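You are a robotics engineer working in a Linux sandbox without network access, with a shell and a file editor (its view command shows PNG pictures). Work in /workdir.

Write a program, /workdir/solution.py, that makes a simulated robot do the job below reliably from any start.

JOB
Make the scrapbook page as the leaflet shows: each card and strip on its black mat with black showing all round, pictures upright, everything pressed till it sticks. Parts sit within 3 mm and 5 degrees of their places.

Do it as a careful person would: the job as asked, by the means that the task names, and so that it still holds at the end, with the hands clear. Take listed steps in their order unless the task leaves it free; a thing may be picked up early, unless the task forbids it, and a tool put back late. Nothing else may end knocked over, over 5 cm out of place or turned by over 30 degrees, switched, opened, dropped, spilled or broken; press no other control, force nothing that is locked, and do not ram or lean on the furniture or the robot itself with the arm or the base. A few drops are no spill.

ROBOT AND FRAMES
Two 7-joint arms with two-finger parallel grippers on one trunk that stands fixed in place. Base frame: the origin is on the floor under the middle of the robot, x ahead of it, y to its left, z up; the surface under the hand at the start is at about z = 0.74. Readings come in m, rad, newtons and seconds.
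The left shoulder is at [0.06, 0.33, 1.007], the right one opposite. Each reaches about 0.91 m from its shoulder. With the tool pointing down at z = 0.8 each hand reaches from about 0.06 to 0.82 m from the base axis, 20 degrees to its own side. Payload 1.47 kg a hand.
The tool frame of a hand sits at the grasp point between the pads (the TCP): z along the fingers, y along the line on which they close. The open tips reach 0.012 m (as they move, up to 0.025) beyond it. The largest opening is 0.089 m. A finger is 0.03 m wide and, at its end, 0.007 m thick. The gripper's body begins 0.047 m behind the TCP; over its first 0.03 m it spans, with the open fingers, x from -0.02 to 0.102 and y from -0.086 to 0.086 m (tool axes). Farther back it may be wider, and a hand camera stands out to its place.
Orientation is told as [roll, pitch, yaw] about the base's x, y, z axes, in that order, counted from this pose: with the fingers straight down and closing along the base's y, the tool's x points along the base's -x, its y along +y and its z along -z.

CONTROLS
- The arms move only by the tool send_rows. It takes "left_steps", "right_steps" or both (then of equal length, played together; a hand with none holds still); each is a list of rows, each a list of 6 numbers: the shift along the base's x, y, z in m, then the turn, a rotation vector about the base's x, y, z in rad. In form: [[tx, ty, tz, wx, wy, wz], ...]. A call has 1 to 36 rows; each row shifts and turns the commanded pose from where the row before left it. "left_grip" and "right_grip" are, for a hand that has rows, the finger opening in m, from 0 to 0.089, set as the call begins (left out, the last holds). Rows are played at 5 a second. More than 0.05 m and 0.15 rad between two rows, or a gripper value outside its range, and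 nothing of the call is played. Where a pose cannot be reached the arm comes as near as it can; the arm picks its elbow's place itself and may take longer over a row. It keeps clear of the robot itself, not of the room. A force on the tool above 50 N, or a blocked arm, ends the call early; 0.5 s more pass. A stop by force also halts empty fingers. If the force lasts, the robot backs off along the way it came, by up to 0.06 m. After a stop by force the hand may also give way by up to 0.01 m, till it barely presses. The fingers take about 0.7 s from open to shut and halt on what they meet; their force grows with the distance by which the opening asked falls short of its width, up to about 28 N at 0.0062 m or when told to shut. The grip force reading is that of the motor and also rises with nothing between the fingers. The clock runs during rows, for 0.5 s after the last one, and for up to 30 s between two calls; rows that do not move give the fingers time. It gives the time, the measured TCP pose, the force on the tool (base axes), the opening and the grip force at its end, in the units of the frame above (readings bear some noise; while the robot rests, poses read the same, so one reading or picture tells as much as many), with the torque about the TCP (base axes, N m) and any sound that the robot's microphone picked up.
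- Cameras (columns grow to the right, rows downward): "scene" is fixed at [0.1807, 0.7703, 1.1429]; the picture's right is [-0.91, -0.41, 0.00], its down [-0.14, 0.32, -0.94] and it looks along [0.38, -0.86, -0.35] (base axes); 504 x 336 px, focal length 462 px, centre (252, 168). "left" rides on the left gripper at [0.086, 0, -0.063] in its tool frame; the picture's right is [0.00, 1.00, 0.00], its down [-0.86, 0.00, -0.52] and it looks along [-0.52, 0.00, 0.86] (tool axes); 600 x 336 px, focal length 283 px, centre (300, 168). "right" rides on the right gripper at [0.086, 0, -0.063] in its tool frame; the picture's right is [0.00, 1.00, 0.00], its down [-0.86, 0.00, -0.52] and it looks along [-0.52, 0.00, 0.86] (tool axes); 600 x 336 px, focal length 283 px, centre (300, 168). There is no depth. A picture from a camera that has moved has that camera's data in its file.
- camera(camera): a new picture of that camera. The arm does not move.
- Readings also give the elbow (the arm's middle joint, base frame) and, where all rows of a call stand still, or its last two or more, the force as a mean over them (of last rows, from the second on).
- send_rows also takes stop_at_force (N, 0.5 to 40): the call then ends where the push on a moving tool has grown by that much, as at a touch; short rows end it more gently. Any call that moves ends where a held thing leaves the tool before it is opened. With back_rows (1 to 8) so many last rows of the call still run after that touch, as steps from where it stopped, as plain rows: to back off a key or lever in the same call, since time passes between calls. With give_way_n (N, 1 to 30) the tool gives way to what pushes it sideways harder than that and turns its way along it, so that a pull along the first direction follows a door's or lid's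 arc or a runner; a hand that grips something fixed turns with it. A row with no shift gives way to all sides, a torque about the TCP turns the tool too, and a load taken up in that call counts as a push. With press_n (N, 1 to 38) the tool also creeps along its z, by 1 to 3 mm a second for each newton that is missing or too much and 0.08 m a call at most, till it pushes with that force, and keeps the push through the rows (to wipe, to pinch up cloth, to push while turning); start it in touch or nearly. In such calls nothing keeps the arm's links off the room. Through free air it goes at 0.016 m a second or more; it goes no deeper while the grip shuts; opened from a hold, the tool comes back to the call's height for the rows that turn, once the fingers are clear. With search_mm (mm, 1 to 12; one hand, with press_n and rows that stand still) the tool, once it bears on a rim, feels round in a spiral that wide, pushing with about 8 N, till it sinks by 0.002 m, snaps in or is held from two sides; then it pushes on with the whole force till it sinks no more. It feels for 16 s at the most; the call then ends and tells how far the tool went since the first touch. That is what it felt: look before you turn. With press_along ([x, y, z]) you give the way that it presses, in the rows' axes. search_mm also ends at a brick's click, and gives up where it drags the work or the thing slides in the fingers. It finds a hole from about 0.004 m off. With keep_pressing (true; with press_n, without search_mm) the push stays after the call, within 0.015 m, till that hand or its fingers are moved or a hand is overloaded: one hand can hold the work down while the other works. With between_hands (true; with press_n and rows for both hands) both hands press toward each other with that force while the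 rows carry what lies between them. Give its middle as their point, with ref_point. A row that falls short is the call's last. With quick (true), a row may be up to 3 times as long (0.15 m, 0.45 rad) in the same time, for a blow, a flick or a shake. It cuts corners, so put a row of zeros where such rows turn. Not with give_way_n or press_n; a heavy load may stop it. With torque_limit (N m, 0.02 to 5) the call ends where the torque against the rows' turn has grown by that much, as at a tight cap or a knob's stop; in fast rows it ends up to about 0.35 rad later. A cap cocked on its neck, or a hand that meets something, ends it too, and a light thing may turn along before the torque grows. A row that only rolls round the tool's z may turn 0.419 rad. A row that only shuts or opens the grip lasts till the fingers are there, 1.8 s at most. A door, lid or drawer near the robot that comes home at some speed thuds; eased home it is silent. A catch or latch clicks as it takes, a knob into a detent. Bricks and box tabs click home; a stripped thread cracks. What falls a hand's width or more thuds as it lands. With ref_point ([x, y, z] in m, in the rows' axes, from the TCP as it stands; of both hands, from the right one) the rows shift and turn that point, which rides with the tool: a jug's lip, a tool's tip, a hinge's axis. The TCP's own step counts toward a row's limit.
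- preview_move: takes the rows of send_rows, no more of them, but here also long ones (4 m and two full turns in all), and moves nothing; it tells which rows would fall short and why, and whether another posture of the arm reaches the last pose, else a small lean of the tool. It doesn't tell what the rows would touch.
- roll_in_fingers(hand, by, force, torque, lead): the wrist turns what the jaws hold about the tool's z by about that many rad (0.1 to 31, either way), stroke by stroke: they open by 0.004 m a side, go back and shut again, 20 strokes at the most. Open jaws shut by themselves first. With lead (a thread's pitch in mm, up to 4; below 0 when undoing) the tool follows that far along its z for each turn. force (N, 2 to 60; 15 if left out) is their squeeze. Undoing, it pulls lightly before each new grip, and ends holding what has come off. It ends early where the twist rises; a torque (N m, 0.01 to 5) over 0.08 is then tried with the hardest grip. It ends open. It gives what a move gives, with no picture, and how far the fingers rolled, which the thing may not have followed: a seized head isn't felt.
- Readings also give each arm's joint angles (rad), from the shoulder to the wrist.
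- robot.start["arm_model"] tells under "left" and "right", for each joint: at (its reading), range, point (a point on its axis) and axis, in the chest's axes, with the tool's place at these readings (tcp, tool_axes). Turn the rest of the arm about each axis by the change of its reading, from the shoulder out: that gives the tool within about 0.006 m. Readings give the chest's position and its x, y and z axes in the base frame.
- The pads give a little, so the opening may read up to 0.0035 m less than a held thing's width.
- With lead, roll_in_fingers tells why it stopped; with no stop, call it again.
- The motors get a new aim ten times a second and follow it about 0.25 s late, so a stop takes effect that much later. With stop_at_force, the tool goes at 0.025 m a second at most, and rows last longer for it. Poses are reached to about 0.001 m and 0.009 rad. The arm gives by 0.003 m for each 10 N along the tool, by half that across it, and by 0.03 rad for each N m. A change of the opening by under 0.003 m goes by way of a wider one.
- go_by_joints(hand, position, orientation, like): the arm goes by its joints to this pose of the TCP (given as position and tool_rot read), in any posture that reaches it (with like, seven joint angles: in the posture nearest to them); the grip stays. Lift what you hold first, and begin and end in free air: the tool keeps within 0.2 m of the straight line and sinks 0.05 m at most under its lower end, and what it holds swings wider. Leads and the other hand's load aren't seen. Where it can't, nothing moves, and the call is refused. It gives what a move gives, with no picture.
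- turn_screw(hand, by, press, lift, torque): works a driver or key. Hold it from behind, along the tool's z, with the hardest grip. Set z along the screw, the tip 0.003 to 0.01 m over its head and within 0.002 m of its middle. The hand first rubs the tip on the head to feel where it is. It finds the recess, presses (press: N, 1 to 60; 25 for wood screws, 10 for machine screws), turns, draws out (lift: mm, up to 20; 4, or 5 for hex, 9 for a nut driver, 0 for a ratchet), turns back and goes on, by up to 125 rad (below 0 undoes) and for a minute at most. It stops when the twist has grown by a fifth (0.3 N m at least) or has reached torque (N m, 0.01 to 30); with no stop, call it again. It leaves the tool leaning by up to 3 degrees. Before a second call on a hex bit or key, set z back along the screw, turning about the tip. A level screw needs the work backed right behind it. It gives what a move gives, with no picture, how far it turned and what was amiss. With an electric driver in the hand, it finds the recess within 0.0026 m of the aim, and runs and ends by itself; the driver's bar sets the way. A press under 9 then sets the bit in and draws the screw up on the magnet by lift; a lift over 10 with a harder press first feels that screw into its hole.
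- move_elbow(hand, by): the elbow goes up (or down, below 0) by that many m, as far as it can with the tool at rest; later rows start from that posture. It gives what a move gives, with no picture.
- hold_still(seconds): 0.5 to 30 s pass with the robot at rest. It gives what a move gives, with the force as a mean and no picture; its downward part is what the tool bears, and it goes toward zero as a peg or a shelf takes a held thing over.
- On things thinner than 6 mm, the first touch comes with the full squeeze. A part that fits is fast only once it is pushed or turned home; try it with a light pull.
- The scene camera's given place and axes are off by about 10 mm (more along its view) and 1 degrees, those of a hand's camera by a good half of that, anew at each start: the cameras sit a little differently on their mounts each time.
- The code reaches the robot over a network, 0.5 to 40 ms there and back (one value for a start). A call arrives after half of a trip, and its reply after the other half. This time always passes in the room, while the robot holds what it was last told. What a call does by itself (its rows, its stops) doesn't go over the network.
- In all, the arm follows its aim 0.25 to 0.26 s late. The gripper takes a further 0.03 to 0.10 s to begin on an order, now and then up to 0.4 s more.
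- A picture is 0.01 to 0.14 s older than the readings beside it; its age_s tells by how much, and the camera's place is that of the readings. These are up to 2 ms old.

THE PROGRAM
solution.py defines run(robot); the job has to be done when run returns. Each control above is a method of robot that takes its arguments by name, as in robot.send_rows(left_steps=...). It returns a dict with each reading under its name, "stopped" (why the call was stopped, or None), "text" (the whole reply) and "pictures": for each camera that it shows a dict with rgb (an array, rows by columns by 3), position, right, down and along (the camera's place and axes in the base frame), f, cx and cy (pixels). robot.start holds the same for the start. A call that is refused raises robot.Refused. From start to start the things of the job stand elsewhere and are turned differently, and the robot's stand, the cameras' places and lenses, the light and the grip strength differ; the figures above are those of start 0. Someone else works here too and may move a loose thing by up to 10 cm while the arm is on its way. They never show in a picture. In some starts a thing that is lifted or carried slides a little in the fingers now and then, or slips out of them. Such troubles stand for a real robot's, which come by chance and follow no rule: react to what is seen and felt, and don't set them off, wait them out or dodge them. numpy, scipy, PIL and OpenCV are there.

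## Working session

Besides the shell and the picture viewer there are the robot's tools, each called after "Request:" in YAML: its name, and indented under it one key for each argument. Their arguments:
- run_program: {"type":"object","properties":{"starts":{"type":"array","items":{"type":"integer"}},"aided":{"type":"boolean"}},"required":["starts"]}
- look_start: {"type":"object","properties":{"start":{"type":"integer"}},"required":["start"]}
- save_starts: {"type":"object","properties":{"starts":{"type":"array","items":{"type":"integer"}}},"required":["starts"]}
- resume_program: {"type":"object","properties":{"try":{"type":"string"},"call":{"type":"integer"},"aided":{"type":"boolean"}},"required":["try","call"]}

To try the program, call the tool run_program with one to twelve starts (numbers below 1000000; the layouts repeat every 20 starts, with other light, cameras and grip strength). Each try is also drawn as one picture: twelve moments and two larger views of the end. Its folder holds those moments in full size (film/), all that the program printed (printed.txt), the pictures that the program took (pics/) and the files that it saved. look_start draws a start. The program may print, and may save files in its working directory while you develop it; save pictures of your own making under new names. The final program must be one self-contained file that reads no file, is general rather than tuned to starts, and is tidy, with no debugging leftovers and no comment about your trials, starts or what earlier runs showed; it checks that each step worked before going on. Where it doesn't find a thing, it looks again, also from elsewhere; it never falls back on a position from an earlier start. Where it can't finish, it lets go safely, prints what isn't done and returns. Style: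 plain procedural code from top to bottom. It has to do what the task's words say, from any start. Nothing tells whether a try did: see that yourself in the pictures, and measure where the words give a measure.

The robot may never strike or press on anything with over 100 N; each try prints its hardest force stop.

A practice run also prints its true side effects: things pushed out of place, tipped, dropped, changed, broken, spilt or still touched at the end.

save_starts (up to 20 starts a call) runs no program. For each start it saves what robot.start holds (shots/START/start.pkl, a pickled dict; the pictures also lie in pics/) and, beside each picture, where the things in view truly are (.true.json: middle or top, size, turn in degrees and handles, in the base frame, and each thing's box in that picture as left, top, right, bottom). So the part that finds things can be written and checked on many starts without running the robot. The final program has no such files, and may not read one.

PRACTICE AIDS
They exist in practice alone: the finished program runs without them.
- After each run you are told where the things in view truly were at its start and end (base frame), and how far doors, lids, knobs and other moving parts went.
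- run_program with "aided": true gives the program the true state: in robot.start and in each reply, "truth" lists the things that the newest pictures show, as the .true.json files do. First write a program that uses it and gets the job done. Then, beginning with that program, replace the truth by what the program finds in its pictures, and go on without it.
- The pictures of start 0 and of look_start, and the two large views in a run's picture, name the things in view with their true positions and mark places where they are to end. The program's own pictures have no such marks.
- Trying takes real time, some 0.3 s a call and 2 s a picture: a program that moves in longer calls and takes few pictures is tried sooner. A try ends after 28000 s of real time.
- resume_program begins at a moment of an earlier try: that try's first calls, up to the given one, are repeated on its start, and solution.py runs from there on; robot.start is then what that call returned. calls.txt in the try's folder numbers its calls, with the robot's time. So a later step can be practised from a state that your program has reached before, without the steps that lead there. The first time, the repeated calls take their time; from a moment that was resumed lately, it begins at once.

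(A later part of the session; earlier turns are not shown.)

View /workdir/v/a.png

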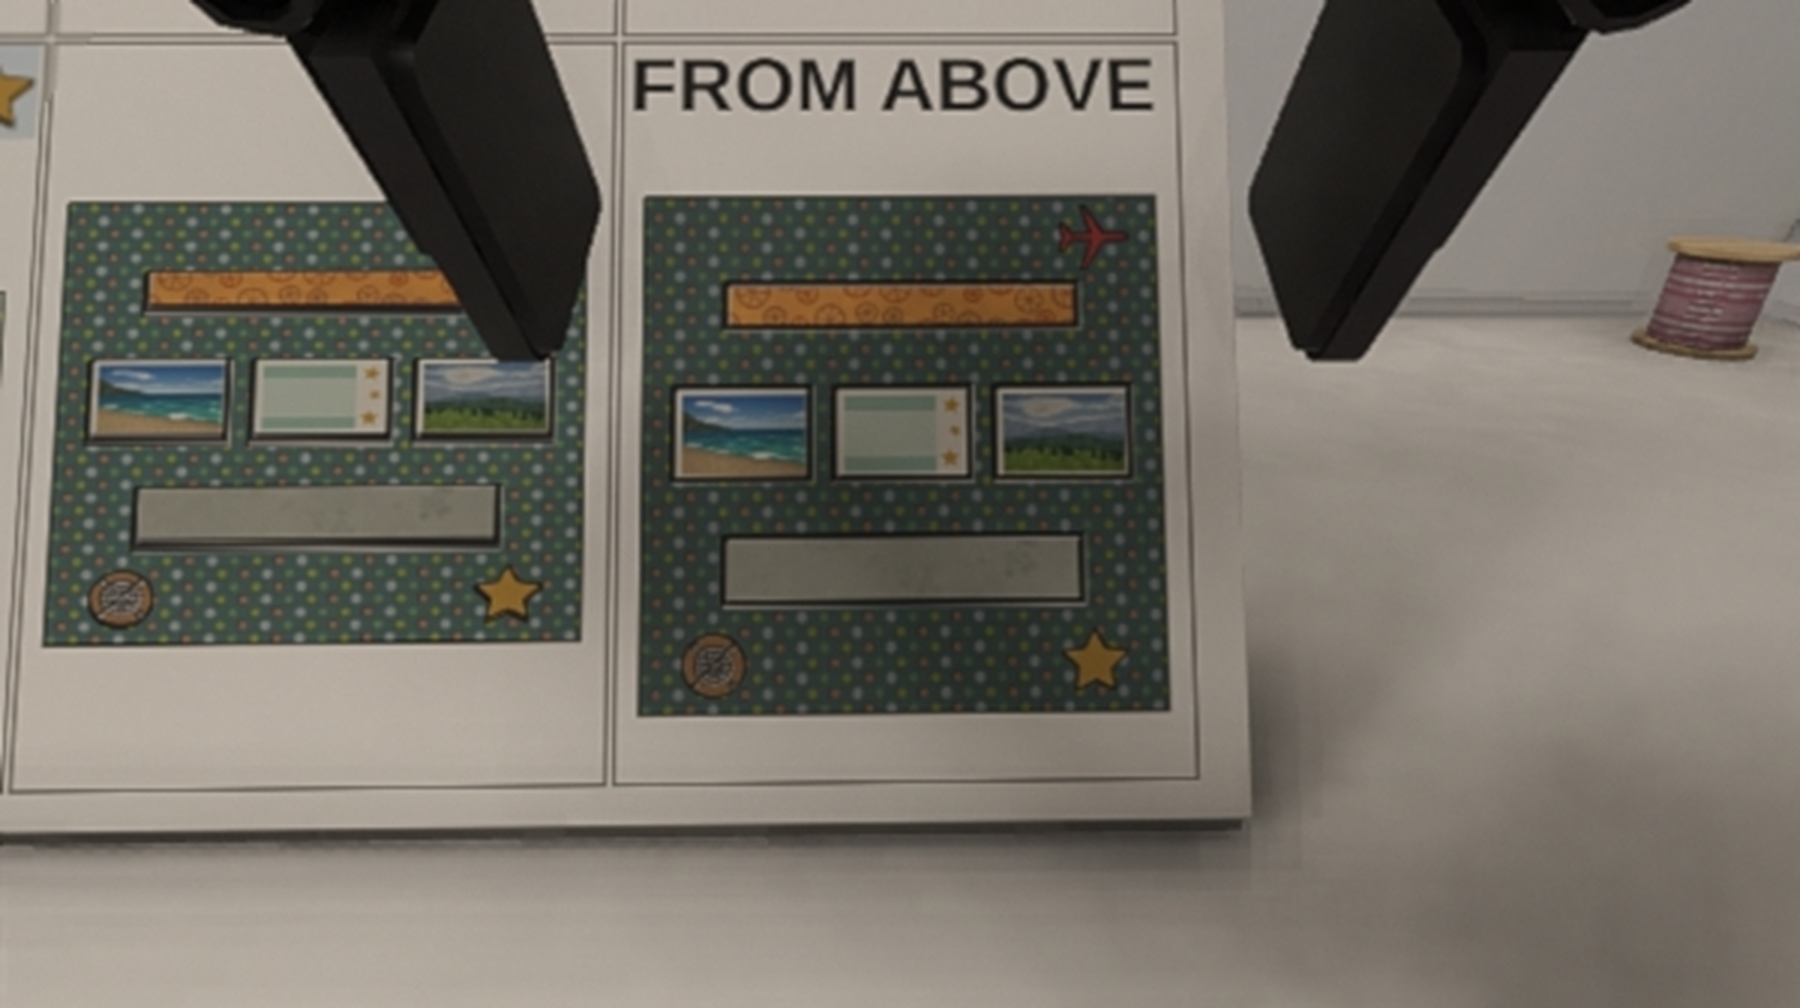

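View /workdir/v/b.png

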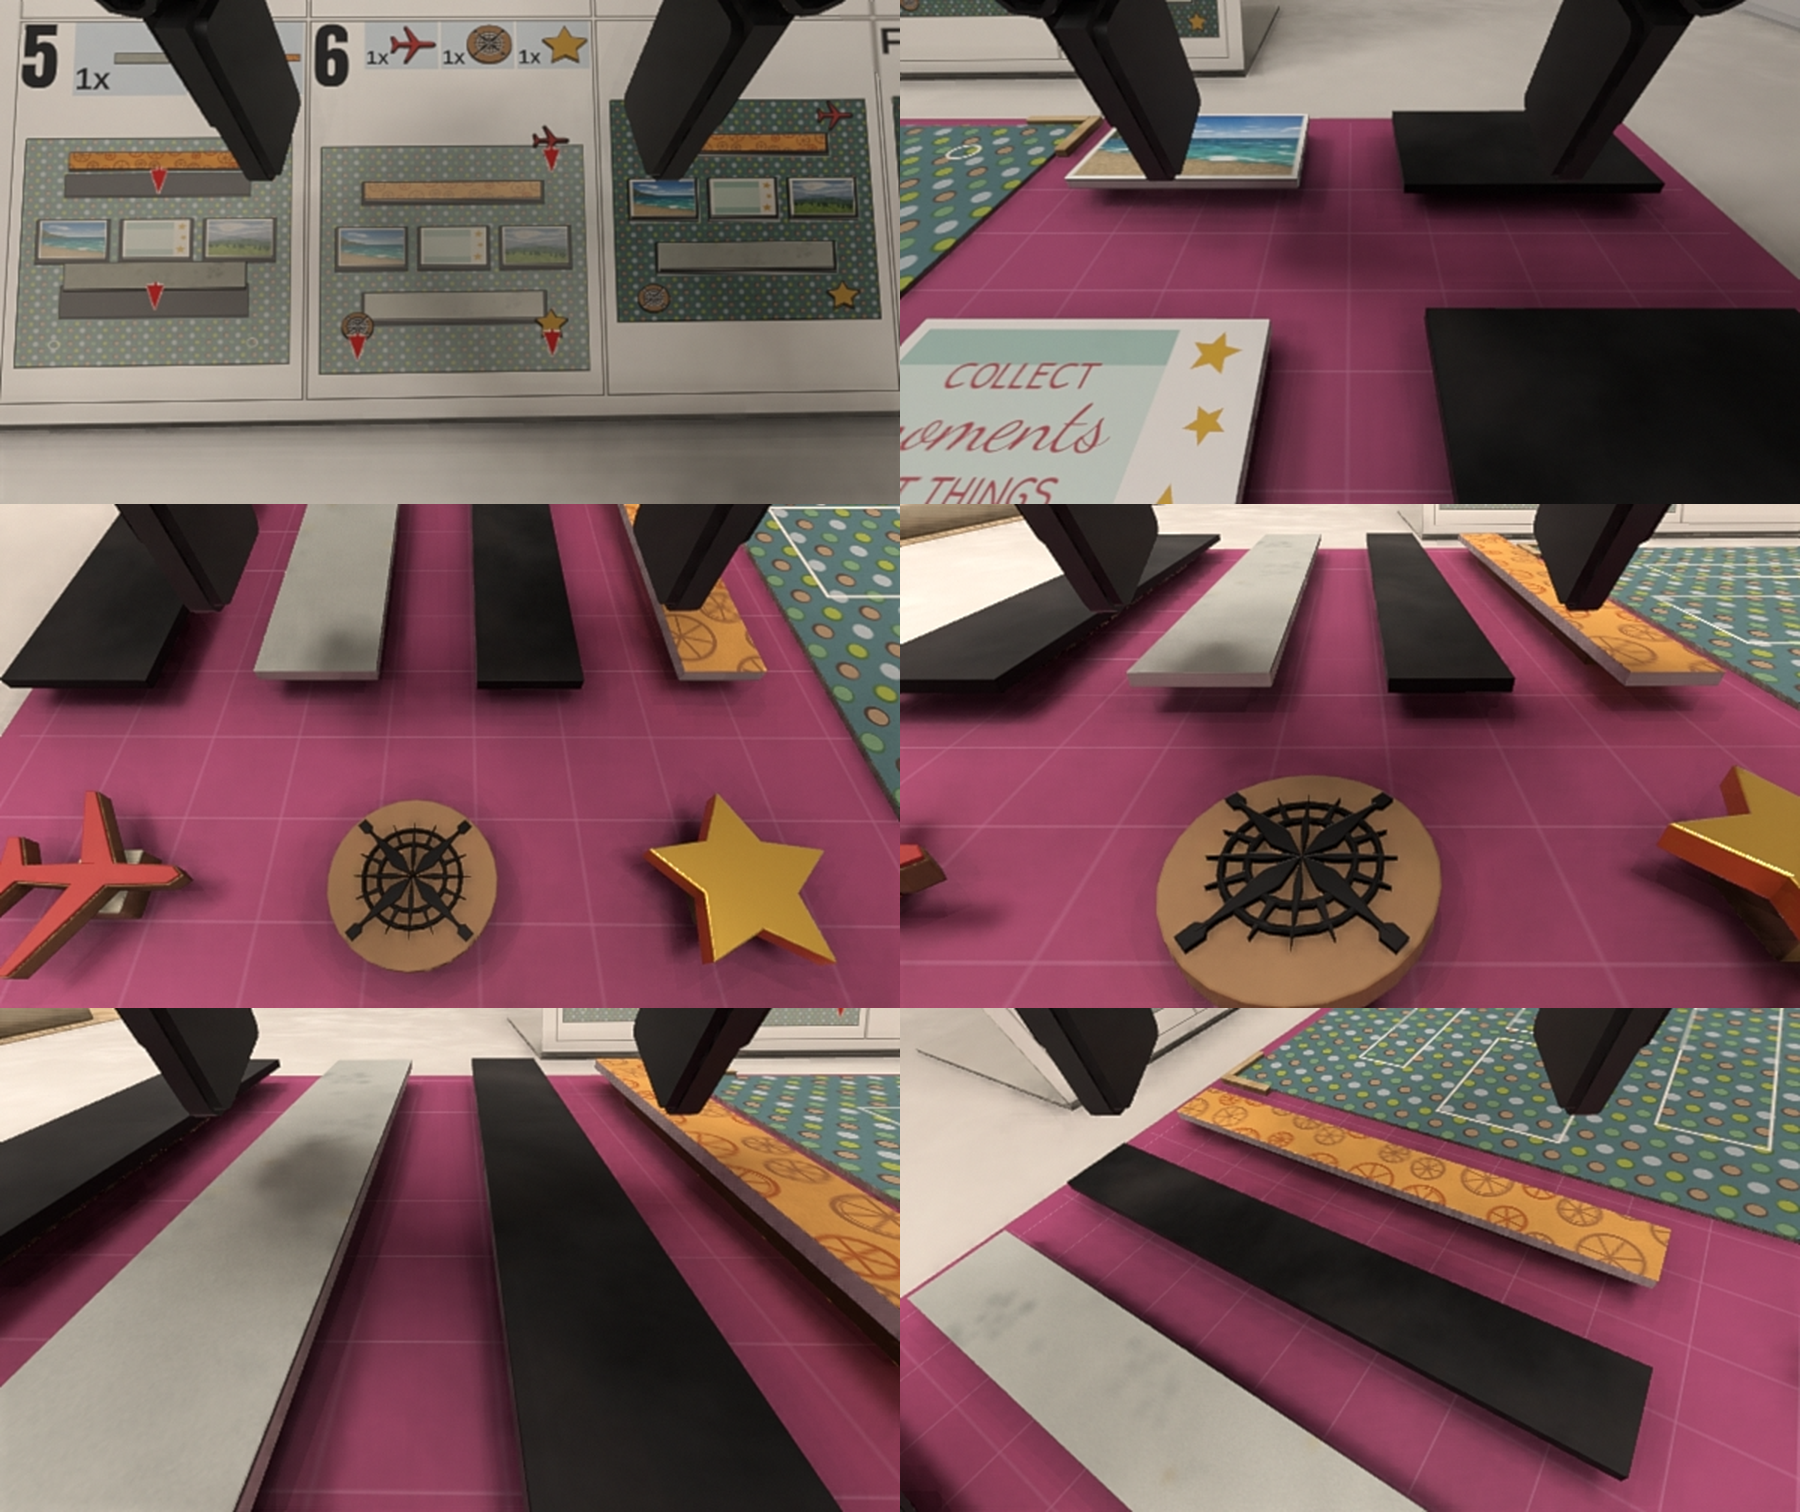

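```bash
cd /workdir; cat > an0.py <<'E'
import pickle,numpy as np,cv2,json
L=pickle.load(open('runs/004_start13/log.pkl','rb'))
print(L[-1][2]['text'][:600]); print(L[-1][2]['taken'])
def rect(p,x0,x1,y0,y1,z,res):
    xs=np.arange(x1,x0,-res); ys=np.arange(y1,y0,-res)
    X,Y=np.meshgrid(xs,ys,indexing='ij')
    P=np.stack([X,Y,np.full_like(X,z)],-1)-p['position']
    a=P@p['along']; u=p['cx']+p['f']*(P@p['right'])/a; v=p['cy']+p['f']*(P@p['down'])/a
    return cv2.remap(p['rgb'],(u-.5).astype('f4'),(v-.5).astype('f4'),cv2.INTER_CUBIC)
d=pickle.load(open('shots/0/start.pkl','rb'))
im=rect(d['pictures']['right'],0.58-.17,0.58+.17,-.06-.17,-.06+.17,0.748,0.0004)
d=pickle.load(open('shots/18/start.pkl','rb'))
im2=rect(d['pictures']['right'],0.58-.17,0.58+.17,-.01-.17,-.01+.17,0.748,0.0004)
cv2.imwrite('v/a.png',np.hstack([im[:850,:850],im2[:850,:850]])[...,::-1])
Ps=sorted(set(tuple([t for t in json.load(open(f'shots/{i}/pics/000_scene.true.json'))['things'] if 'project' in t['name']][0]['centre'][:2]) for i in range(20)))
jobs={'beach':((.115,-.218),(.012,.09)),'matL':((-.105,-.332),(.012,.09)),'thin':((.04,.245),(.09,0)),'broad':((.04,.374),(-.07,0)),'plane':((-.12,.345),(.128,-.115)),'star':((-.118,.205),(-.125,-.11))}
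for P in Ps:
    s=''
    for k,(a,b) in jobs.items():
        f=lambda q,sy:np.hypot(P[0]+q[0]-.06,P[1]+q[1]-sy)
        s+=f' {k} L{max(f(a,.33),f(b,.33)):.2f} R{max(f(a,-.33),f(b,-.33)):.2f} |'
    print(P,s)
E
python3 an0.py
```

```text
taken

(0.38, -0.11)  beach L0.79 R0.45 | matL L0.80 R0.45 | thin L0.60 R0.59 | broad L0.51 R0.69 | plane L0.71 R0.60 | star L0.58 R0.47 |
(0.38, 0.04)  beach L0.67 R0.57 | matL L0.66 R0.57 | thin L0.50 R0.71 | broad L0.38 R0.83 | plane L0.60 R0.74 | star L0.45 R0.61 |
(0.38, 0.09)  beach L0.63 R0.61 | matL L0.61 R0.61 | thin L0.48 R0.76 | broad L0.38 R0.87 | plane L0.57 R0.79 | star L0.40 R0.66 |
(0.43, 0.04)  beach L0.70 R0.60 | matL L0.68 R0.60 | thin L0.54 R0.74 | broad L0.42 R0.85 | plane L0.64 R0.76 | star L0.47 R0.63 |
(0.48, -0.06)  beach L0.81 R0.56 | matL L0.79 R0.56 | thin L0.64 R0.69 | broad L0.52 R0.79 | plane L0.75 R0.68 | star L0.58 R0.56 |
(0.48, -0.01)  beach L0.77 R0.60 | matL L0.74 R0.60 | thin L0.61 R0.73 | broad L0.49 R0.83 | plane L0.71 R0.73 | star L0.54 R0.61 |
(0.48, 0.09)  beach L0.70 R0.67 | matL L0.65 R0.67 | thin L0.56 R0.81 | broad L0.48 R0.92 | plane L0.65 R0.82 | star L0.46 R0.69 |
(0.53, -0.06)  beach L0.84 R0.60 | matL L0.81 R0.60 | thin L0.68 R0.72 | broad L0.56 R0.82 | plane L0.78 R0.71 | star L0.61 R0.59 |
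(0.53, -0.01)  beach L0.81 R0.63 | matL L0.76 R0.63 | thin L0.66 R0.76 | broad L0.52 R0.86 | plane L0.75 R0.75 | star L0.57 R0.63 |
(0.53, 0.04)  beach L0.77 R0.67 | matL L0.72 R0.67 | thin L0.63 R0.80 | broad L0.52 R0.90 | plane L0.72 R0.80 | star L0.53 R0.67 |
(0.53, 0.09)  beach L0.74 R0.70 | matL L0.68 R0.70 | thin L0.61 R0.84 | broad L0.53 R0.94 | plane L0.70 R0.84 | star L0.49 R0.72 |
(0.58, -0.06)  beach L0.88 R0.64 | matL L0.83 R0.64 | thin L0.72 R0.76 | broad L0.60 R0.85 | plane L0.82 R0.73 | star L0.64 R0.62 |
(0.58, -0.01)  beach L0.85 R0.67 | matL L0.79 R0.67 | thin L0.70 R0.80 | broad L0.56 R0.89 | plane L0.79 R0.78 | star L0.60 R0.66 |
(0.58, 0.04)  beach L0.81 R0.70 | matL L0.75 R0.70 | thin L0.68 R0.83 | broad L0.57 R0.93 | plane L0.76 R0.82 | star L0.56 R0.70 |
(0.58, 0.09)  beach L0.78 R0.74 | matL L0.71 R0.74 | thin L0.66 R0.87 | broad L0.58 R0.97 | plane L0.74 R0.86 | star L0.53 R0.74 |
```

View /workdir/v/a.png

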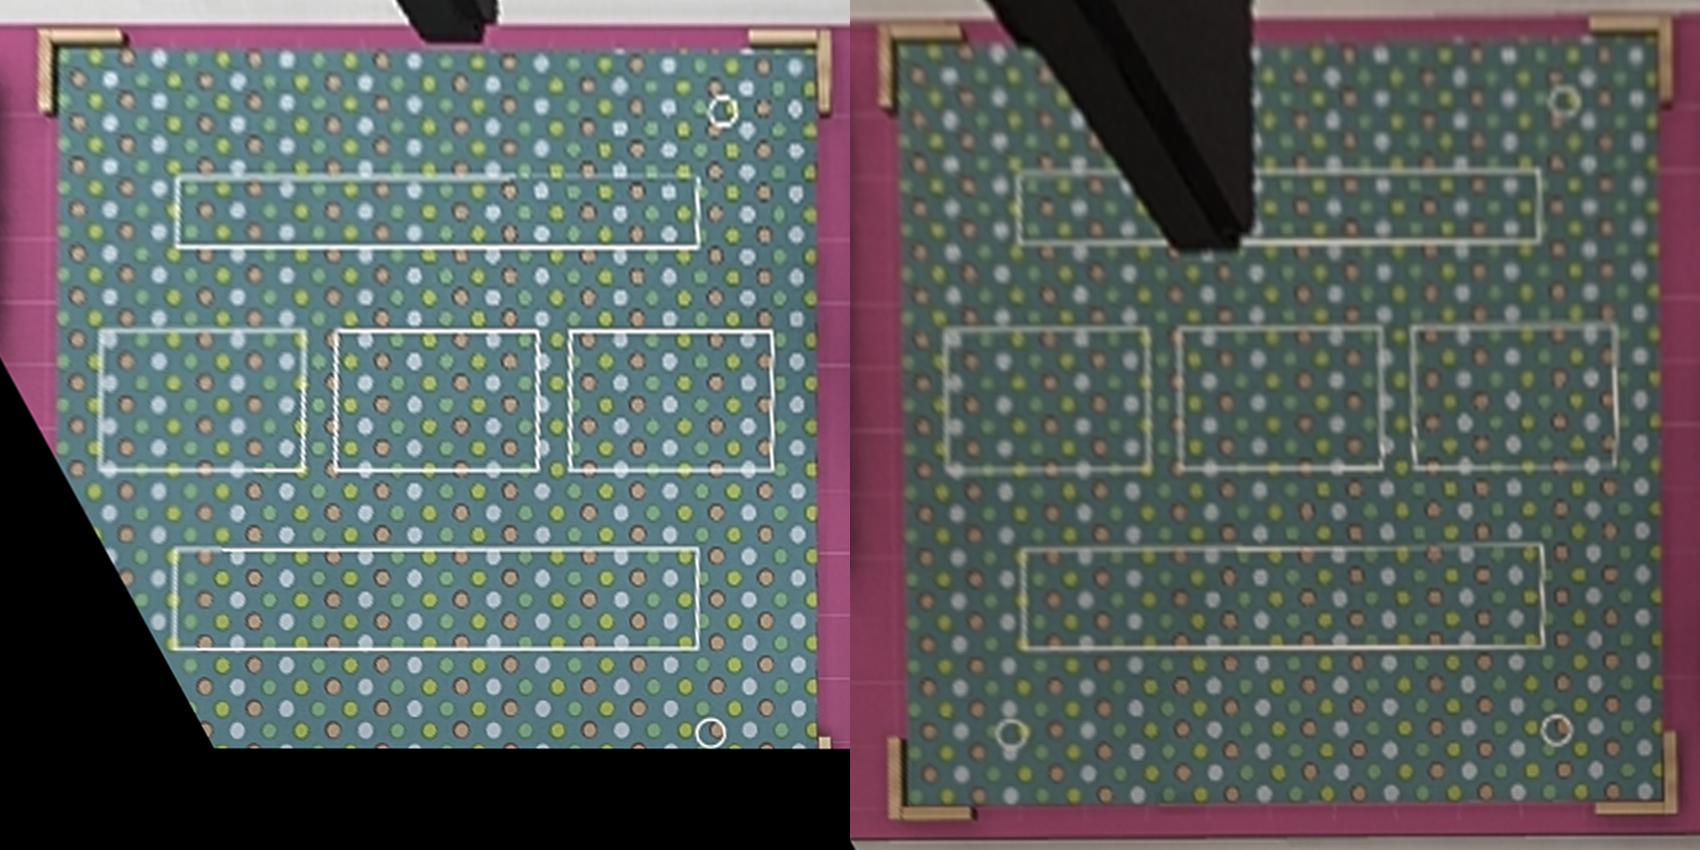

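```bash
cd /workdir; cat > lib0.py <<'E'
import numpy as np, pickle
from scipy.spatial.transform import Rotation as Rot
S={'cmd':{}}
LOG=[]
def init(robot):
    S['r']=robot.start; S['robot']=robot; S['truth']={}
    for h in ('left','right'): sync(h)
    note(robot.start)
def note(r):
    S['r']=r
def meas(h):
    r=S['r']; return np.array(r[h+'_position']),Rot.from_euler('xyz',r[h+'_tool_rot'])
def sync(h): S['cmd'][h]=meas(h)
def ext(w): return 0.0254-0.055+np.sqrt(0.055**2-(w/2-0.009)**2)
def show(tag,h):
    r=S['r']
    print(tag,h,r['t'],r[h+'_position'],r[h+'_tool_rot'],'F',r[h+'_ft_force'],'T',r[h+'_wrist_torque'],'w',r[h+'_width'],r[h+'_finger_force'],[l for l in r['text'].split('\n') if not l.startswith(('left_','right_','chest','t:')) and 'joints allow' not in l])
def rows(h,rs,grip=None,quiet=False,**kw):
    a={h+'_steps':[[float(v) for v in q] for q in rs]}
    if grip is not None: a[h+'_grip']=grip
    r=S['robot'].send_rows(**a,**kw); note(r)
    p,R=S['cmd'][h]
    for q in rs: p=p+q[:3]; R=Rot.from_rotvec(q[3:])*R
    S['cmd'][h]=(p,R)
    if r['stopped'] or 'press_n' in kw: sync(h)
    if not quiet: show('rows',h)
    return r
def go(h,p,e,grip=None,step=0.04,pad=0,quiet=False,**kw):
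    cur,R0=S['cmd'][h]
    R=e if isinstance(e,Rot) else Rot.from_euler('xyz',e)
    d=np.array(p)-cur; w=(R*R0.inv()).as_rotvec()
    n=int(max(np.linalg.norm(d)/step,np.linalg.norm(w)/0.14))+1
    return rows(h,[np.r_[d,w]/n]*n+[np.zeros(6)]*pad,grip,quiet,**kw)
def fine(h,p,e,n=3,quiet=True):
    R=Rot.from_euler('xyz',e)
    for i in range(n):
        q,Q=meas(h); d=np.array(p)-q; w=(R*Q.inv()).as_rotvec()
        if not quiet: print('   err',np.round(d*1000,1),np.round(w*1000,1))
        if np.abs(d).max()<0.0003 and np.abs(w).max()<0.002: break
        rows(h,[np.r_[d,w],np.zeros(6)],quiet=True)
def pic(h,tag=''):
    note(S['robot'].hold_still(seconds=0.5))
    r=S['robot'].camera(camera=h)
    LOG.append((tag,h,r,S['r'])); pickle.dump(LOG,open('log.pkl','wb'))
    return r
def thing(r,name):
    return [t for t in r['truth'] if name in t['name']]
E
cat lib0.py > solution.py; cat >> solution.py <<'E'
def run(robot):
    init(robot)
    px,py=thing(robot.start,'album')[0]['centre'][:2]
    H=np.pi/2
    go('left',[0.27,0.48,1.05],[0,0,0])
    for h,s in (('right',-1),('left',1)):
        go(h,[px-0.02,py+0.03*s,0.98],[0,0.3,0]); pic(h,'cal')
        go(h,[px,py+0.05*s,0.88],[0,0,0]); fine(h,[px,py+0.05*s,0.88],[0,0,0],6,False); pic(h,'cal')
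        go(h,[px-0.03,py+0.03*s,0.88],[0,0,s*H]); fine(h,[px-0.03,py+0.03*s,0.88],[0,0,s*H],6,False); pic(h,'cal')
        go(h,[px-0.06,py+0.03*s,0.80],[0,0,s*H]); fine(h,[px-0.06,py+0.03*s,0.80],[0,0,s*H],6,False); pic(h,'cal')
        go(h,[px-0.06,py+0.05*s,0.88],[0,0,s*2*H*0.99]); pic(h,'cal')
        go(h,[px-0.06,py+0.05*s,0.81],[0,0,s*2*H*0.99]); pic(h,'cal')
        go(h,[px,py+0.26*s,0.95],[0,0,s*H]); pic(h,'parts')
        go(h,[px,py+0.12*s,0.95],[0,0,s*H]); pic(h,'parts')
        go(h,[px,py+0.28*s,0.97],[0,0.3,0]); pic(h,'parts')
        go(h,[px,py+0.05*s,0.85],[0,0,s*H]); print(S['r'][h+'_joint angles'])
        cur=S['cmd'][h][0]
        for rad in (0.70,0.71,0.72,0.73):
            tgt=np.array([0.06+rad*0.78,s*0.33-s*rad*0.626,0.775])
            print(rad,robot.preview_move(**{h+'_steps':[list(tgt-cur)+[0,0,0]]})['text'][:400])
        go(h,[0.27,s*0.48,1.05],[0,0,0]); print(S['r'][h+'_joint angles'],S['r'][h+'_elbow'])
        pic('scene','park')
E
```

```text
(no output)
```

Request:
run_program:
  starts: [15,4,9]
  aided: true

```text
start 15: the program ran to its end; ended at 108 s after 107 calls; force stops 0; side effects: none; picture: runs/005_start15/film.png
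truly, at the start (base frame, m): thin black strip middle [0.52, 0.235, 0.756], turned 0.0 degrees; orange pattern strip middle [0.52, 0.18, 0.756], turned 0.0 degrees; small black mat middle [0.595, -0.342, 0.756], turned -90.0 degrees; small beach print middle [0.595, -0.228, 0.756], turned -90.0 degrees; small black mat middle [0.485, -0.342, 0.756], turned -90.0 degrees; motto card middle [0.485, -0.228, 0.756], turned -90.0 degrees; small black mat middle [0.375, -0.342, 0.756], turned -90.0 degrees; small hills print middle [0.375, -0.228, 0.756], turned -90.0 degrees; broad black strip middle [0.52, 0.364, 0.756], turned 0.0 degrees; grey marbled band middle [0.52, 0.296, 0.756], turned 0.0 degrees; gold chipboard star middle [0.362, 0.195, 0.757], turned -90.0 degrees; brown chipboard compass middle [0.36, 0.265, 0.756], turned -90.0 degrees; red chipboard aeroplane middle [0.36, 0.335, 0.757], turned -90.0 degrees; polka-dot album page middle [0.48, -0.01, 0.747], turned -90.0 degrees; pink project board middle [0.48, -0.01, 0.747], turned -90.0 degrees; scrapbook page leaflet middle [0.783, -0.106, 0.873], turned -93.0 degrees
truly, at the end (base frame, m): thin black strip middle [0.52, 0.235, 0.756], turned 0.0 degrees; orange pattern strip middle [0.52, 0.18, 0.756], turned 0.0 degrees; small black mat middle [0.595, -0.342, 0.756], turned -90.0 degrees; small beach print middle [0.595, -0.228, 0.756], turned -90.0 degrees; small black mat middle [0.485, -0.342, 0.756], turned -90.0 degrees; motto card middle [0.485, -0.228, 0.756], turned -90.0 degrees; small black mat middle [0.375, -0.342, 0.756], turned -90.0 degrees; small hills print middle [0.375, -0.228, 0.756], turned -90.0 degrees; broad black strip middle [0.52, 0.364, 0.756], turned 0.0 degrees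; grey marbled band middle [0.52, 0.296, 0.756], turned 0.0 degrees; gold chipboard star middle [0.362, 0.195, 0.757], turned -90.0 degrees; brown chipboard compass middle [0.36, 0.265, 0.756], turned -90.0 degrees; red chipboard aeroplane middle [0.36, 0.335, 0.757], turned -90.0 degrees
1, -3.065] [-0.1373, -0.4696, 1.1837]
rows left 56.1 [0.459, 0.0176, 0.9793] [0.007, 0.299, 0.0] F [-0.1, 0.5, 0.4] T [0.01, 0.03, -0.02] w 0.0888 0.1 []
rows left 58.2 [0.48, 0.0389, 0.8821] [0.002, 0.002, -0.003] F [-0.5, -0.4, -0.4] T [0.04, -0.02, 0.0] w 0.0888 0.0 []
   err [ 0.   1.1 -2.1] [-2. -2.  3.]
   err [0.6 0.  1.4] [ 6.  4. -7.]
   err [-0.4 -0.4  0.4] [-3.  0.  2.]
   err [0.7 0.2 0.5] [-3.  0.  2.]
   err [-0.9 -0.3 -0.8] [-3.  0.  2.]
   err [-0.3  0.   0.4] [ 4. -6. -1.]
rows left 67.7 [0.4491, 0.0201, 0.8792] [0.0, -0.003, 1.576] F [0.1, -0.3, -0.3] T [0.02, -0.01, 0.02] w 0.0888 0.0 []
   err [ 0.9 -0.1  0.8] [-3.  -0.  -5.2]
   err [ 1.1 -0.3 -0.1] [5.  3.  4.8]
   err [-0.7  0.1 -0.2] [-4.  -0.  -3.2]
   err [-0.6  0.1 -0.1] [-3.  -0.  -2.2]
   err [ 0.2 -0.3  0. ] [ 6.  -4.   4.8]
   err [ 0.3 -0.3  0. ] [ 2.   4.  -3.2]
rows left 75.4 [0.4203, 0.0219, 0.7994] [0.003, -0.003, 1.574] F [-0.3, -0.4, -0.4] T [-0.02, 0.01, 0.04] w 0.0888 0.0 []
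   err [-0.3 -1.9  0.6] [-3.  -3.  -3.2]
   err [ 0.6  0.7 -0.2] [ 5.  -0.   4.8]
   err [ 0.1  1.2 -0.2] [-1.   3.  -2.2]
   err [ 0.  -0.1 -0.1] [-1.   3.  -2.2]
   err [-0.1 -0.4  0.1] [ 2.  -5.  -2.2]
   err [-0.1 -0.6  0. ] [-2.   4.   6.8]
rows left 84.6 [0.4198, 0.0394, 0.8792] [0.0, 0.002, 3.107] F [0.4, -0.8, 0.4] T [-0.01, 0.03, -0.03] w 0.0888 0.0 []
rows left 86.6 [0.4205, 0.0388, 0.8108] [-0.001, 0.002, 3.108] F [1.2, 0.4, -0.3] T [0.0, 0.03, 0.01] w 0.0888 0.1 []
rows left 90.4 [0.48, 0.249, 0.9509] [0.0, -0.002, 1.569] F [-0.5, -0.9, -0.3] T [0.05, -0.01, -0.01] w 0.0888 0.2 []
rows left 92.8 [0.4808, 0.1088, 0.9503] [0.0, -0.005, 1.574] F [-0.3, 0.6, -0.5] T [0.0, 0.03, 0.02] w 0.0888 0.1 []
rows left 98.6 [0.4794, 0.2692, 0.9706] [-0.004, 0.295, -0.003] F [-0.5, -0.1, -0.1] T [0.01, -0.01, -0.02] w 0.0888 0.0 []
rows left 102.6 [0.4809, 0.0386, 0.8496] [0.004, -0.002, 1.573] F [0.6, 0.0, 1.1] T [-0.01, 0.01, 0.0] w 0.0888 0.1 []
[0.342, 0.298, 0.279, 2.032, -0.108, 0.831, -0.887]
0.7 every row is in reach
0.71 every row is in reach
0.72 every row is in reach
0.73 left hand would fall short: row 1 (row 1: the arm is stretched; short by 0.008 m and 0.0 rad; no clear posture reaches the last pose from here; it does with the tool turned by [-0.192, -0.192, 0.0] rad about the base axes)
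rows left 106.7 [0.2704, 0.4771, 1.0511] [0.001, -0.004, 0.002] F [0.7, -0.4, 0.3] T [0.01, -0.04, 0.03] w 0.0888 0.0 []
[0.492, -1.087, -0.618, 2.395, -0.548, 1.719, -3.058] [-0.1351, 0.4695, 1.1824]

start 4: the program ran to its end; ended at 108 s after 107 calls; force stops 0; side effects: none; picture: runs/005_start4/film.png
truly, at the start (base frame, m): thin black strip middle [0.57, 0.235, 0.756], turned 0.0 degrees; orange pattern strip middle [0.57, 0.18, 0.756], turned 0.0 degrees; small black mat middle [0.645, -0.342, 0.756], turned -90.0 degrees; small beach print middle [0.645, -0.228, 0.756], turned -90.0 degrees; small black mat middle [0.535, -0.342, 0.756], turned -90.0 degrees; motto card middle [0.535, -0.228, 0.756], turned -90.0 degrees; small black mat middle [0.425, -0.342, 0.756], turned -90.0 degrees; small hills print middle [0.425, -0.228, 0.756], turned -90.0 degrees; broad black strip middle [0.57, 0.364, 0.756], turned 0.0 degrees; grey marbled band middle [0.57, 0.296, 0.756], turned 0.0 degrees; gold chipboard star middle [0.412, 0.195, 0.757], turned -90.0 degrees; brown chipboard compass middle [0.41, 0.265, 0.756], turned -90.0 degrees; red chipboard aeroplane middle [0.41, 0.335, 0.757], turned -90.0 degrees; polka-dot album page middle [0.53, -0.01, 0.747], turned -90.0 degrees; pink project board middle [0.53, -0.01, 0.747], turned -90.0 degrees
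truly, at the end (base frame, m): thin black strip middle [0.57, 0.235, 0.756], turned 0.0 degrees; orange pattern strip middle [0.57, 0.18, 0.756], turned 0.0 degrees; small black mat middle [0.645, -0.342, 0.756], turned -90.0 degrees; small beach print middle [0.645, -0.228, 0.756], turned -90.0 degrees; small black mat middle [0.535, -0.342, 0.756], turned -90.0 degrees; motto card middle [0.535, -0.228, 0.756], turned -90.0 degrees; small black mat middle [0.425, -0.342, 0.756], turned -90.0 degrees; small hills print middle [0.425, -0.228, 0.756], turned -90.0 degrees; broad black strip middle [0.57, 0.364, 0.756], turned 0.0 degrees; grey marbled band middle [0.57, 0.296, 0.756], turned 0.0 degrees; gold chipboard star middle [0.412, 0.195, 0.757], turned -90.0 degrees; brown chipboard compass middle [0.41, 0.265, 0.756], turned -90.0 degrees; red chipboard aeroplane middle [0.41, 0.335, 0.757], turned -90.0 degrees
8, -0.564, 1.74, -3.047] [-0.1356, -0.4794, 1.1754]
rows left 58.2 [0.5126, 0.0164, 0.9817] [0.004, 0.298, 0.002] F [0.0, -0.4, 1.5] T [0.0, -0.02, -0.02] w 0.0886 0.1 []
rows left 60.4 [0.5316, 0.0392, 0.8797] [-0.004, 0.005, 0.002] F [0.6, 1.1, 1.1] T [-0.05, 0.0, -0.01] w 0.0886 0.1 []
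   err [-1.6  0.8  0.3] [ 4. -5. -2.]
   err [ 0.3 -0.3 -0.4] [-7.  3.  2.]
   err [1.3 0.3 0.6] [5. 4. 2.]
   err [ 0.4 -0.3 -0.5] [-0. -2.  2.]
   err [-0.6  0.2  0.7] [-0. -4.  2.]
   err [ 0.5 -0.1 -0.3] [-7.  3. -7.]
rows left 69.8 [0.5005, 0.0202, 0.8809] [-0.003, 0.002, 1.573] F [0.1, -1.1, 0.1] T [0.02, -0.02, 0.03] w 0.0886 0.0 []
   err [-0.5 -0.2 -0.9] [ 2.   3.  -2.2]
   err [0.1 0.2 0. ] [-5.  -3.  -0.2]
   err [-0.8  0.2 -0.2] [ 2.   4.  -0.2]
   err [-0.3  1.  -0.1] [ 2.  -9.  -0.2]
   err [ 0.7 -0.1  0.6] [2.  3.  1.8]
   err [ 0.6 -0.2  0.7] [ 2.   3.  -0.2]
rows left 77.6 [0.4713, 0.017, 0.8003] [0.002, 0.0, 1.569] F [-0.4, -0.3, 0.4] T [-0.02, -0.03, -0.02] w 0.0886 0.2 []
   err [-1.3  3.  -0.3] [-0.  -2.   1.8]
   err [ 0.  -0.6 -0.5] [-0.  -2.   1.8]
   err [-0.2 -0.6 -0.5] [0.  0.  1.8]
   err [ 1.5 -0.5  0.4] [-0.  -2.   1.8]
   err [-0.8  0.2 -0.5] [ 7.   5.  -7.2]
   err [0.5 0.4 0.7] [-6.   5.   1.8]
rows left 86.8 [0.4699, 0.04, 0.8804] [0.005, 0.002, 3.108] F [-0.3, -0.6, -0.7] T [-0.01, 0.0, 0.0] w 0.0886 0.1 []
rows left 88.9 [0.4681, 0.0392, 0.8084] [0.004, 0.0, 3.105] F [-0.7, -0.1, 0.2] T [0.02, 0.01, -0.01] w 0.0886 0.0 []
rows left 92.7 [0.5319, 0.2493, 0.9504] [0.003, 0.004, 1.567] F [-1.2, 0.0, -0.2] T [-0.02, -0.02, -0.01] w 0.0886 0.1 []
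rows left 95.1 [0.5313, 0.1085, 0.9482] [0.002, 0.0, 1.573] F [0.3, 0.6, 0.0] T [-0.02, 0.02, 0.0] w 0.0886 0.0 []
rows left 99.3 [0.5296, 0.2685, 0.9703] [0.0, 0.298, -0.005] F [0.2, -0.3, 0.7] T [-0.02, 0.01, -0.01] w 0.0886 0.0 []
rows left 103.3 [0.5286, 0.0362, 0.8488] [0.002, 0.0, 1.572] F [0.1, -0.1, -0.1] T [0.0, 0.01, 0.0] w 0.0886 0.2 []
[0.679, 0.412, -0.133, 1.855, 0.068, 0.881, -1.056]
0.7 every row is in reach
0.71 every row is in reach
0.72 every row is in reach
0.73 left hand would fall short: row 1 (row 1: the arm is stretched; short by 0.011 m and 0.0 rad; no clear posture reaches the last pose from here; it does with the tool turned by [-0.192, -0.192, 0.0] rad about the base axes)
rows left 106.8 [0.2687, 0.4796, 1.0489] [-0.004, -0.002, -0.004] F [-0.2, -0.6, 0.1] T [0.02, 0.01, -0.02] w 0.0886 0.0 []
[0.595, -1.162, -0.654, 2.388, -0.606, 1.78, -2.99] [-0.1305, 0.4975, 1.1629]

start 9: the program ran to its end; ended at 107 s after 101 calls; force stops 0; side effects: none; picture: runs/005_start9/film.png
truly, at the start (base frame, m): thin black strip middle [0.47, 0.285, 0.756], turned 0.0 degrees; orange pattern strip middle [0.47, 0.23, 0.756], turned 0.0 degrees; small black mat middle [0.545, -0.292, 0.756], turned -90.0 degrees; small beach print middle [0.545, -0.178, 0.756], turned -90.0 degrees; small black mat middle [0.435, -0.292, 0.756], turned -90.0 degrees; motto card middle [0.435, -0.178, 0.756], turned -90.0 degrees; small black mat middle [0.325, -0.292, 0.756], turned -90.0 degrees; small hills print middle [0.325, -0.178, 0.756], turned -90.0 degrees; broad black strip middle [0.47, 0.414, 0.756], turned 0.0 degrees; grey marbled band middle [0.47, 0.346, 0.756], turned 0.0 degrees; gold chipboard star middle [0.312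, 0.245, 0.757], turned -90.0 degrees; brown chipboard compass middle [0.31, 0.315, 0.756], turned -90.0 degrees; red chipboard aeroplane middle [0.31, 0.385, 0.757], turned -90.0 degrees; polka-dot album page middle [0.43, 0.04, 0.747], turned -90.0 degrees; pink project board middle [0.43, 0.04, 0.747], turned -90.0 degrees; scrapbook page leaflet middle [0.745, 0.088, 0.873], turned -88.0 degrees
truly, at the end (base frame, m): thin black strip middle [0.47, 0.285, 0.756], turned 0.0 degrees; orange pattern strip middle [0.47, 0.23, 0.756], turned 0.0 degrees; small black mat middle [0.545, -0.292, 0.756], turned -90.0 degrees; small beach print middle [0.545, -0.178, 0.756], turned -90.0 degrees; small black mat middle [0.435, -0.292, 0.756], turned -90.0 degrees; motto card middle [0.435, -0.178, 0.756], turned -90.0 degrees; small black mat middle [0.325, -0.292, 0.756], turned -90.0 degrees; small hills print middle [0.325, -0.178, 0.756], turned -90.0 degrees; broad black strip middle [0.47, 0.414, 0.756], turned 0.0 degrees; grey marbled band middle [0.47, 0.346, 0.756], turned 0.0 degrees; gold chipboard star middle [0.312, 0.245, 0.757], turned -90.0 degrees; brown chipboard compass middle [0.31, 0.315, 0.756], turned -90.0 degrees; red chipboard aeroplane middle [0.31, 0.385, 0.757], turned -90.0 degrees; polka-dot album page middle [0.43, 0.04, 0.747], turned -90.0 degrees; pink project board middle [0.43, 0.04, 0.747], turned -90.0 degrees
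base, trunk or arm so far: 33 N', 'stops so far: 1']
   err [ 0.8 -1.4  0.2] [-3.   2.  -2.2]
   err [-0.1  0.9 -1.2] [-2.   2.  -2.2]
   err [-0.2  0.9  1.1] [ 1.  -6.  -1.2]
   err [ 0.1  0.3 -0.5] [3.  5.  4.8]
   err [ 0.4 -0.2  1. ] [ 0.  -4.  -0.2]
   err [ 0.1  0.8 -0.5] [ 0.  -4.  -0.2]
rows left 85.8 [0.3685, 0.0889, 0.8811] [-0.006, 0.0, 3.116] F [0.3, 1.5, 0.0] T [0.01, 0.02, 0.0] w 0.0887 0.0 ['hardest press of base, trunk or arm so far: 33 N', 'stops so far: 1']
rows left 87.8 [0.3698, 0.0905, 0.8123] [-0.004, 0.0, 3.112] F [0.0, 0.2, 0.0] T [0.01, 0.03, -0.01] w 0.0887 0.0 ['hardest press of base, trunk or arm so far: 33 N', 'stops so far: 1']
rows left 91.8 [0.4293, 0.3001, 0.9504] [-0.003, -0.002, 1.574] F [-0.6, 1.5, -0.1] T [-0.03, 0.01, 0.03] w 0.0887 0.3 ['hardest press of base, trunk or arm so far: 33 N', 'stops so far: 1']
rows left 94.2 [0.4282, 0.1592, 0.949] [-0.002, -0.002, 1.571] F [0.6, 0.1, 0.6] T [-0.03, 0.02, 0.03] w 0.0887 0.1 ['hardest press of base, trunk or arm so far: 33 N', 'stops so far: 1']
rows left 98.3 [0.4293, 0.3192, 0.9715] [-0.007, 0.302, -0.003] F [0.1, 0.1, 0.2] T [-0.01, 0.05, -0.02] w 0.0887 0.0 ['hardest press of base, trunk or arm so far: 33 N', 'stops so far: 1']
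rows left 102.3 [0.4294, 0.0896, 0.8506] [-0.003, 0.0, 1.574] F [0.1, 0.1, 0.4] T [-0.01, 0.04, -0.01] w 0.0887 0.2 ['hardest press of base, trunk or arm so far: 33 N', 'stops so far: 1']
[2.44, -0.274, -1.843, 2.306, -0.377, 0.794, -0.71]
0.7 left hand would fall short: row 1 (row 1: joint 1 at its end (1 is at the shoulder); short by 0.06 m and 0.0 rad; another posture of the arm reaches the last pose)
0.71 left hand would fall short: row 1 (row 1: joint 1 at its end (1 is at the shoulder); short by 0.071 m and 0.0 rad; another posture of the arm reaches the last pose)
0.72 left hand would fall short: row 1 (row 1: joint 1 at its end (1 is at the shoulder); short by 0.08 m and 0.0 rad; another posture of the arm reaches the last pose)
0.73 left hand would fall short: row 1 (row 1: joint 1 at its end (1 is at the shoulder); short by 0.09 m and 0.0 rad; no clear posture reaches the last pose from here; it does with the tool turned by [-0.192, -0.192, 0.0] rad about the base axes)
rows left 105.5 [0.2696, 0.4786, 1.0481] [-0.007, -0.003, -0.002] F [0.1, 0.3, 0.7] T [0.03, 0.0, -0.01] w 0.0887 0.0 ['hardest press of base, trunk or arm so far: 33 N', 'stops so far: 1']
[1.103, -1.534, -0.648, 2.325, -0.806, 2.154, -2.595] [-0.0459, 0.6013, 1.0578]
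```

```bash
cd /workdir; grep -n -m1 -B12 "hardest" runs/005_start9/printed.txt | grep -v err | cut -c1-420; python3 -c "
import pickle
L=pickle.load(open('runs/005_start9/log.pkl','rb'))
for tag,h,r,s in L: print(tag,h,s['left_joint angles'],s['left_elbow'],s['right_joint angles'],s['right_elbow'])
" | cut -c1-220 | sed -n '1,3p;9,16p'
```

```text
24-rows right 35.0 [0.3697, -0.0086, 0.8808] [0.0, 0.002, -3.108] F [-0.4, 0.7, -0.1] T [-0.02, 0.04, -0.01] w 0.0888 0.1 []
25-rows right 37.0 [0.3705, -0.0098, 0.8104] [0.001, 0.0, -3.108] F [0.1, -0.1, 0.7] T [-0.01, 0.0, -0.01] w 0.0888 0.1 []
26-rows right 40.9 [0.4295, -0.22, 0.9513] [0.0, 0.003, -1.566] F [0.6, -0.9, 0.4] T [0.03, 0.02, -0.01] w 0.0888 0.0 []
27-rows right 44.1 [0.4285, -0.0811, 0.9485] [-0.002, 0.002, -1.569] F [0.5, 1.4, -0.2] T [0.01, -0.02, -0.02] w 0.0888 0.1 []
28-rows right 48.9 [0.43, -0.2375, 0.9704] [0.002, 0.302, 0.002] F [0.0, 0.3, -1.1] T [-0.04, 0.03, 0.05] w 0.0888 0.1 []
29-rows right 53.0 [0.4307, -0.0084, 0.8505] [-0.002, 0.003, -1.569] F [0.4, 0.1, -0.6] T [0.0, 0.03, 0.02] w 0.0888 0.1 []
30-[1.194, 0.251, -0.499, 2.121, 0.171, 0.806, -0.983]
31-0.7 every row is in reach
32-0.71 every row is in reach
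33-0.72 every row is in reach
34-0.73 right hand would fall short: row 1 (row 1: the arm is stretched; short by 0.006 m and 0.0 rad; no clear posture reaches the last pose from here; it does with the tool turned by [0.192, -0.192, 0.0] rad about the base axes)
35:rows right 56.2 [0.3485, -0.2489, 0.9514] [0.007, -0.002, -0.762] F [-0.1, 0.5, 1.2] T [0.01, -0.01, -0.02] w 0.0888 0.0 ['the right forearm leant on something, up to 33 N', 'hardest press of base, trunk or arm so far: 33 N', 'stops so far: 1', 'stopped in row 9 (right hand): the arm was blocked (forearm on something outside); the commanded pose is now the measured one']
cal right [0.773, -1.279, -0.675, 2.36, -0.686, 1.901, -2.852] [-0.1099, 0.5432, 1.1311] [0.695, 0.241, -0.021, 1.676, 0.192, 1.464, -2.512] [0.1545, -0.2533, 1.2803]
cal right [0.773, -1.279, -0.675, 2.36, -0.686, 1.901, -2.852] [-0.1099, 0.5432, 1.1311] [0.728, 0.166, -0.016, 2.101, 0.003, 0.871, -2.429] [0.1326, -0.2624, 1.2861]
cal right [0.773, -1.279, -0.675, 2.36, -0.686, 1.901, -2.852] [-0.1099, 0.5432, 1.1311] [0.848, 0.14, -0.065, 2.135, 0.014, 0.867, -0.798] [0.1242, -0.2604, 1.2898]
parts right [0.773, -1.279, -0.675, 2.36, -0.686, 1.901, -2.852] [-0.1099, 0.5432, 1.1311] [0.848, -0.066, -0.627, 2.059, 0.031, 1.429, -2.923] [0.0976, -0.3327, 1.3026]
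park scene [0.773, -1.279, -0.675, 2.36, -0.684, 1.901, -2.852] [-0.1112, 0.5378, 1.1328] [0.911, -0.698, -0.555, 2.602, -0.374, 1.176, -1.766] [-0.013, -0.4677, 1.2592]
cal left [1.447, 0.126, -0.935, 1.88, 0.246, 1.459, -2.702] [0.11, 0.2663, 1.2935] [0.909, -0.698, -0.555, 2.602, -0.374, 1.176, -1.766] [-0.013, -0.4677, 1.2592]
cal left [1.466, 0.035, -0.894, 2.283, 0.037, 0.838, -2.594] [0.1039, 0.2905, 1.3011] [0.909, -0.698, -0.555, 2.602, -0.374, 1.176, -1.766] [-0.013, -0.4677, 1.2592]
cal left [1.426, -0.028, -0.77, 2.33, -0.03, 0.831, -0.894] [0.0987, 0.3057, 1.3024] [0.909, -0.698, -0.555, 2.602, -0.374, 1.176, -1.766] [-0.013, -0.4677, 1.2592]
cal left [1.407, 0.113, -0.698, 2.491, 0.131, 0.56, -0.969] [0.1056, 0.2644, 1.2957] [0.909, -0.698, -0.555, 2.602, -0.374, 1.176, -1.766] [-0.013, -0.4677, 1.2592]
cal left [1.37, -0.178, -0.7, 2.452, -0.161, 0.836, 0.757] [0.0883, 0.3478, 1.3033] [0.909, -0.698, -0.555, 2.602, -0.374, 1.176, -1.766] [-0.013, -0.4677, 1.2592]
cal left [1.377, 0.028, -0.714, 2.524, 0.03, 0.597, 0.609] [0.1036, 0.2895, 1.2994] [0.909, -0.698, -0.555, 2.602, -0.374, 1.176, -1.766] [-0.013, -0.4677, 1.2592]
```

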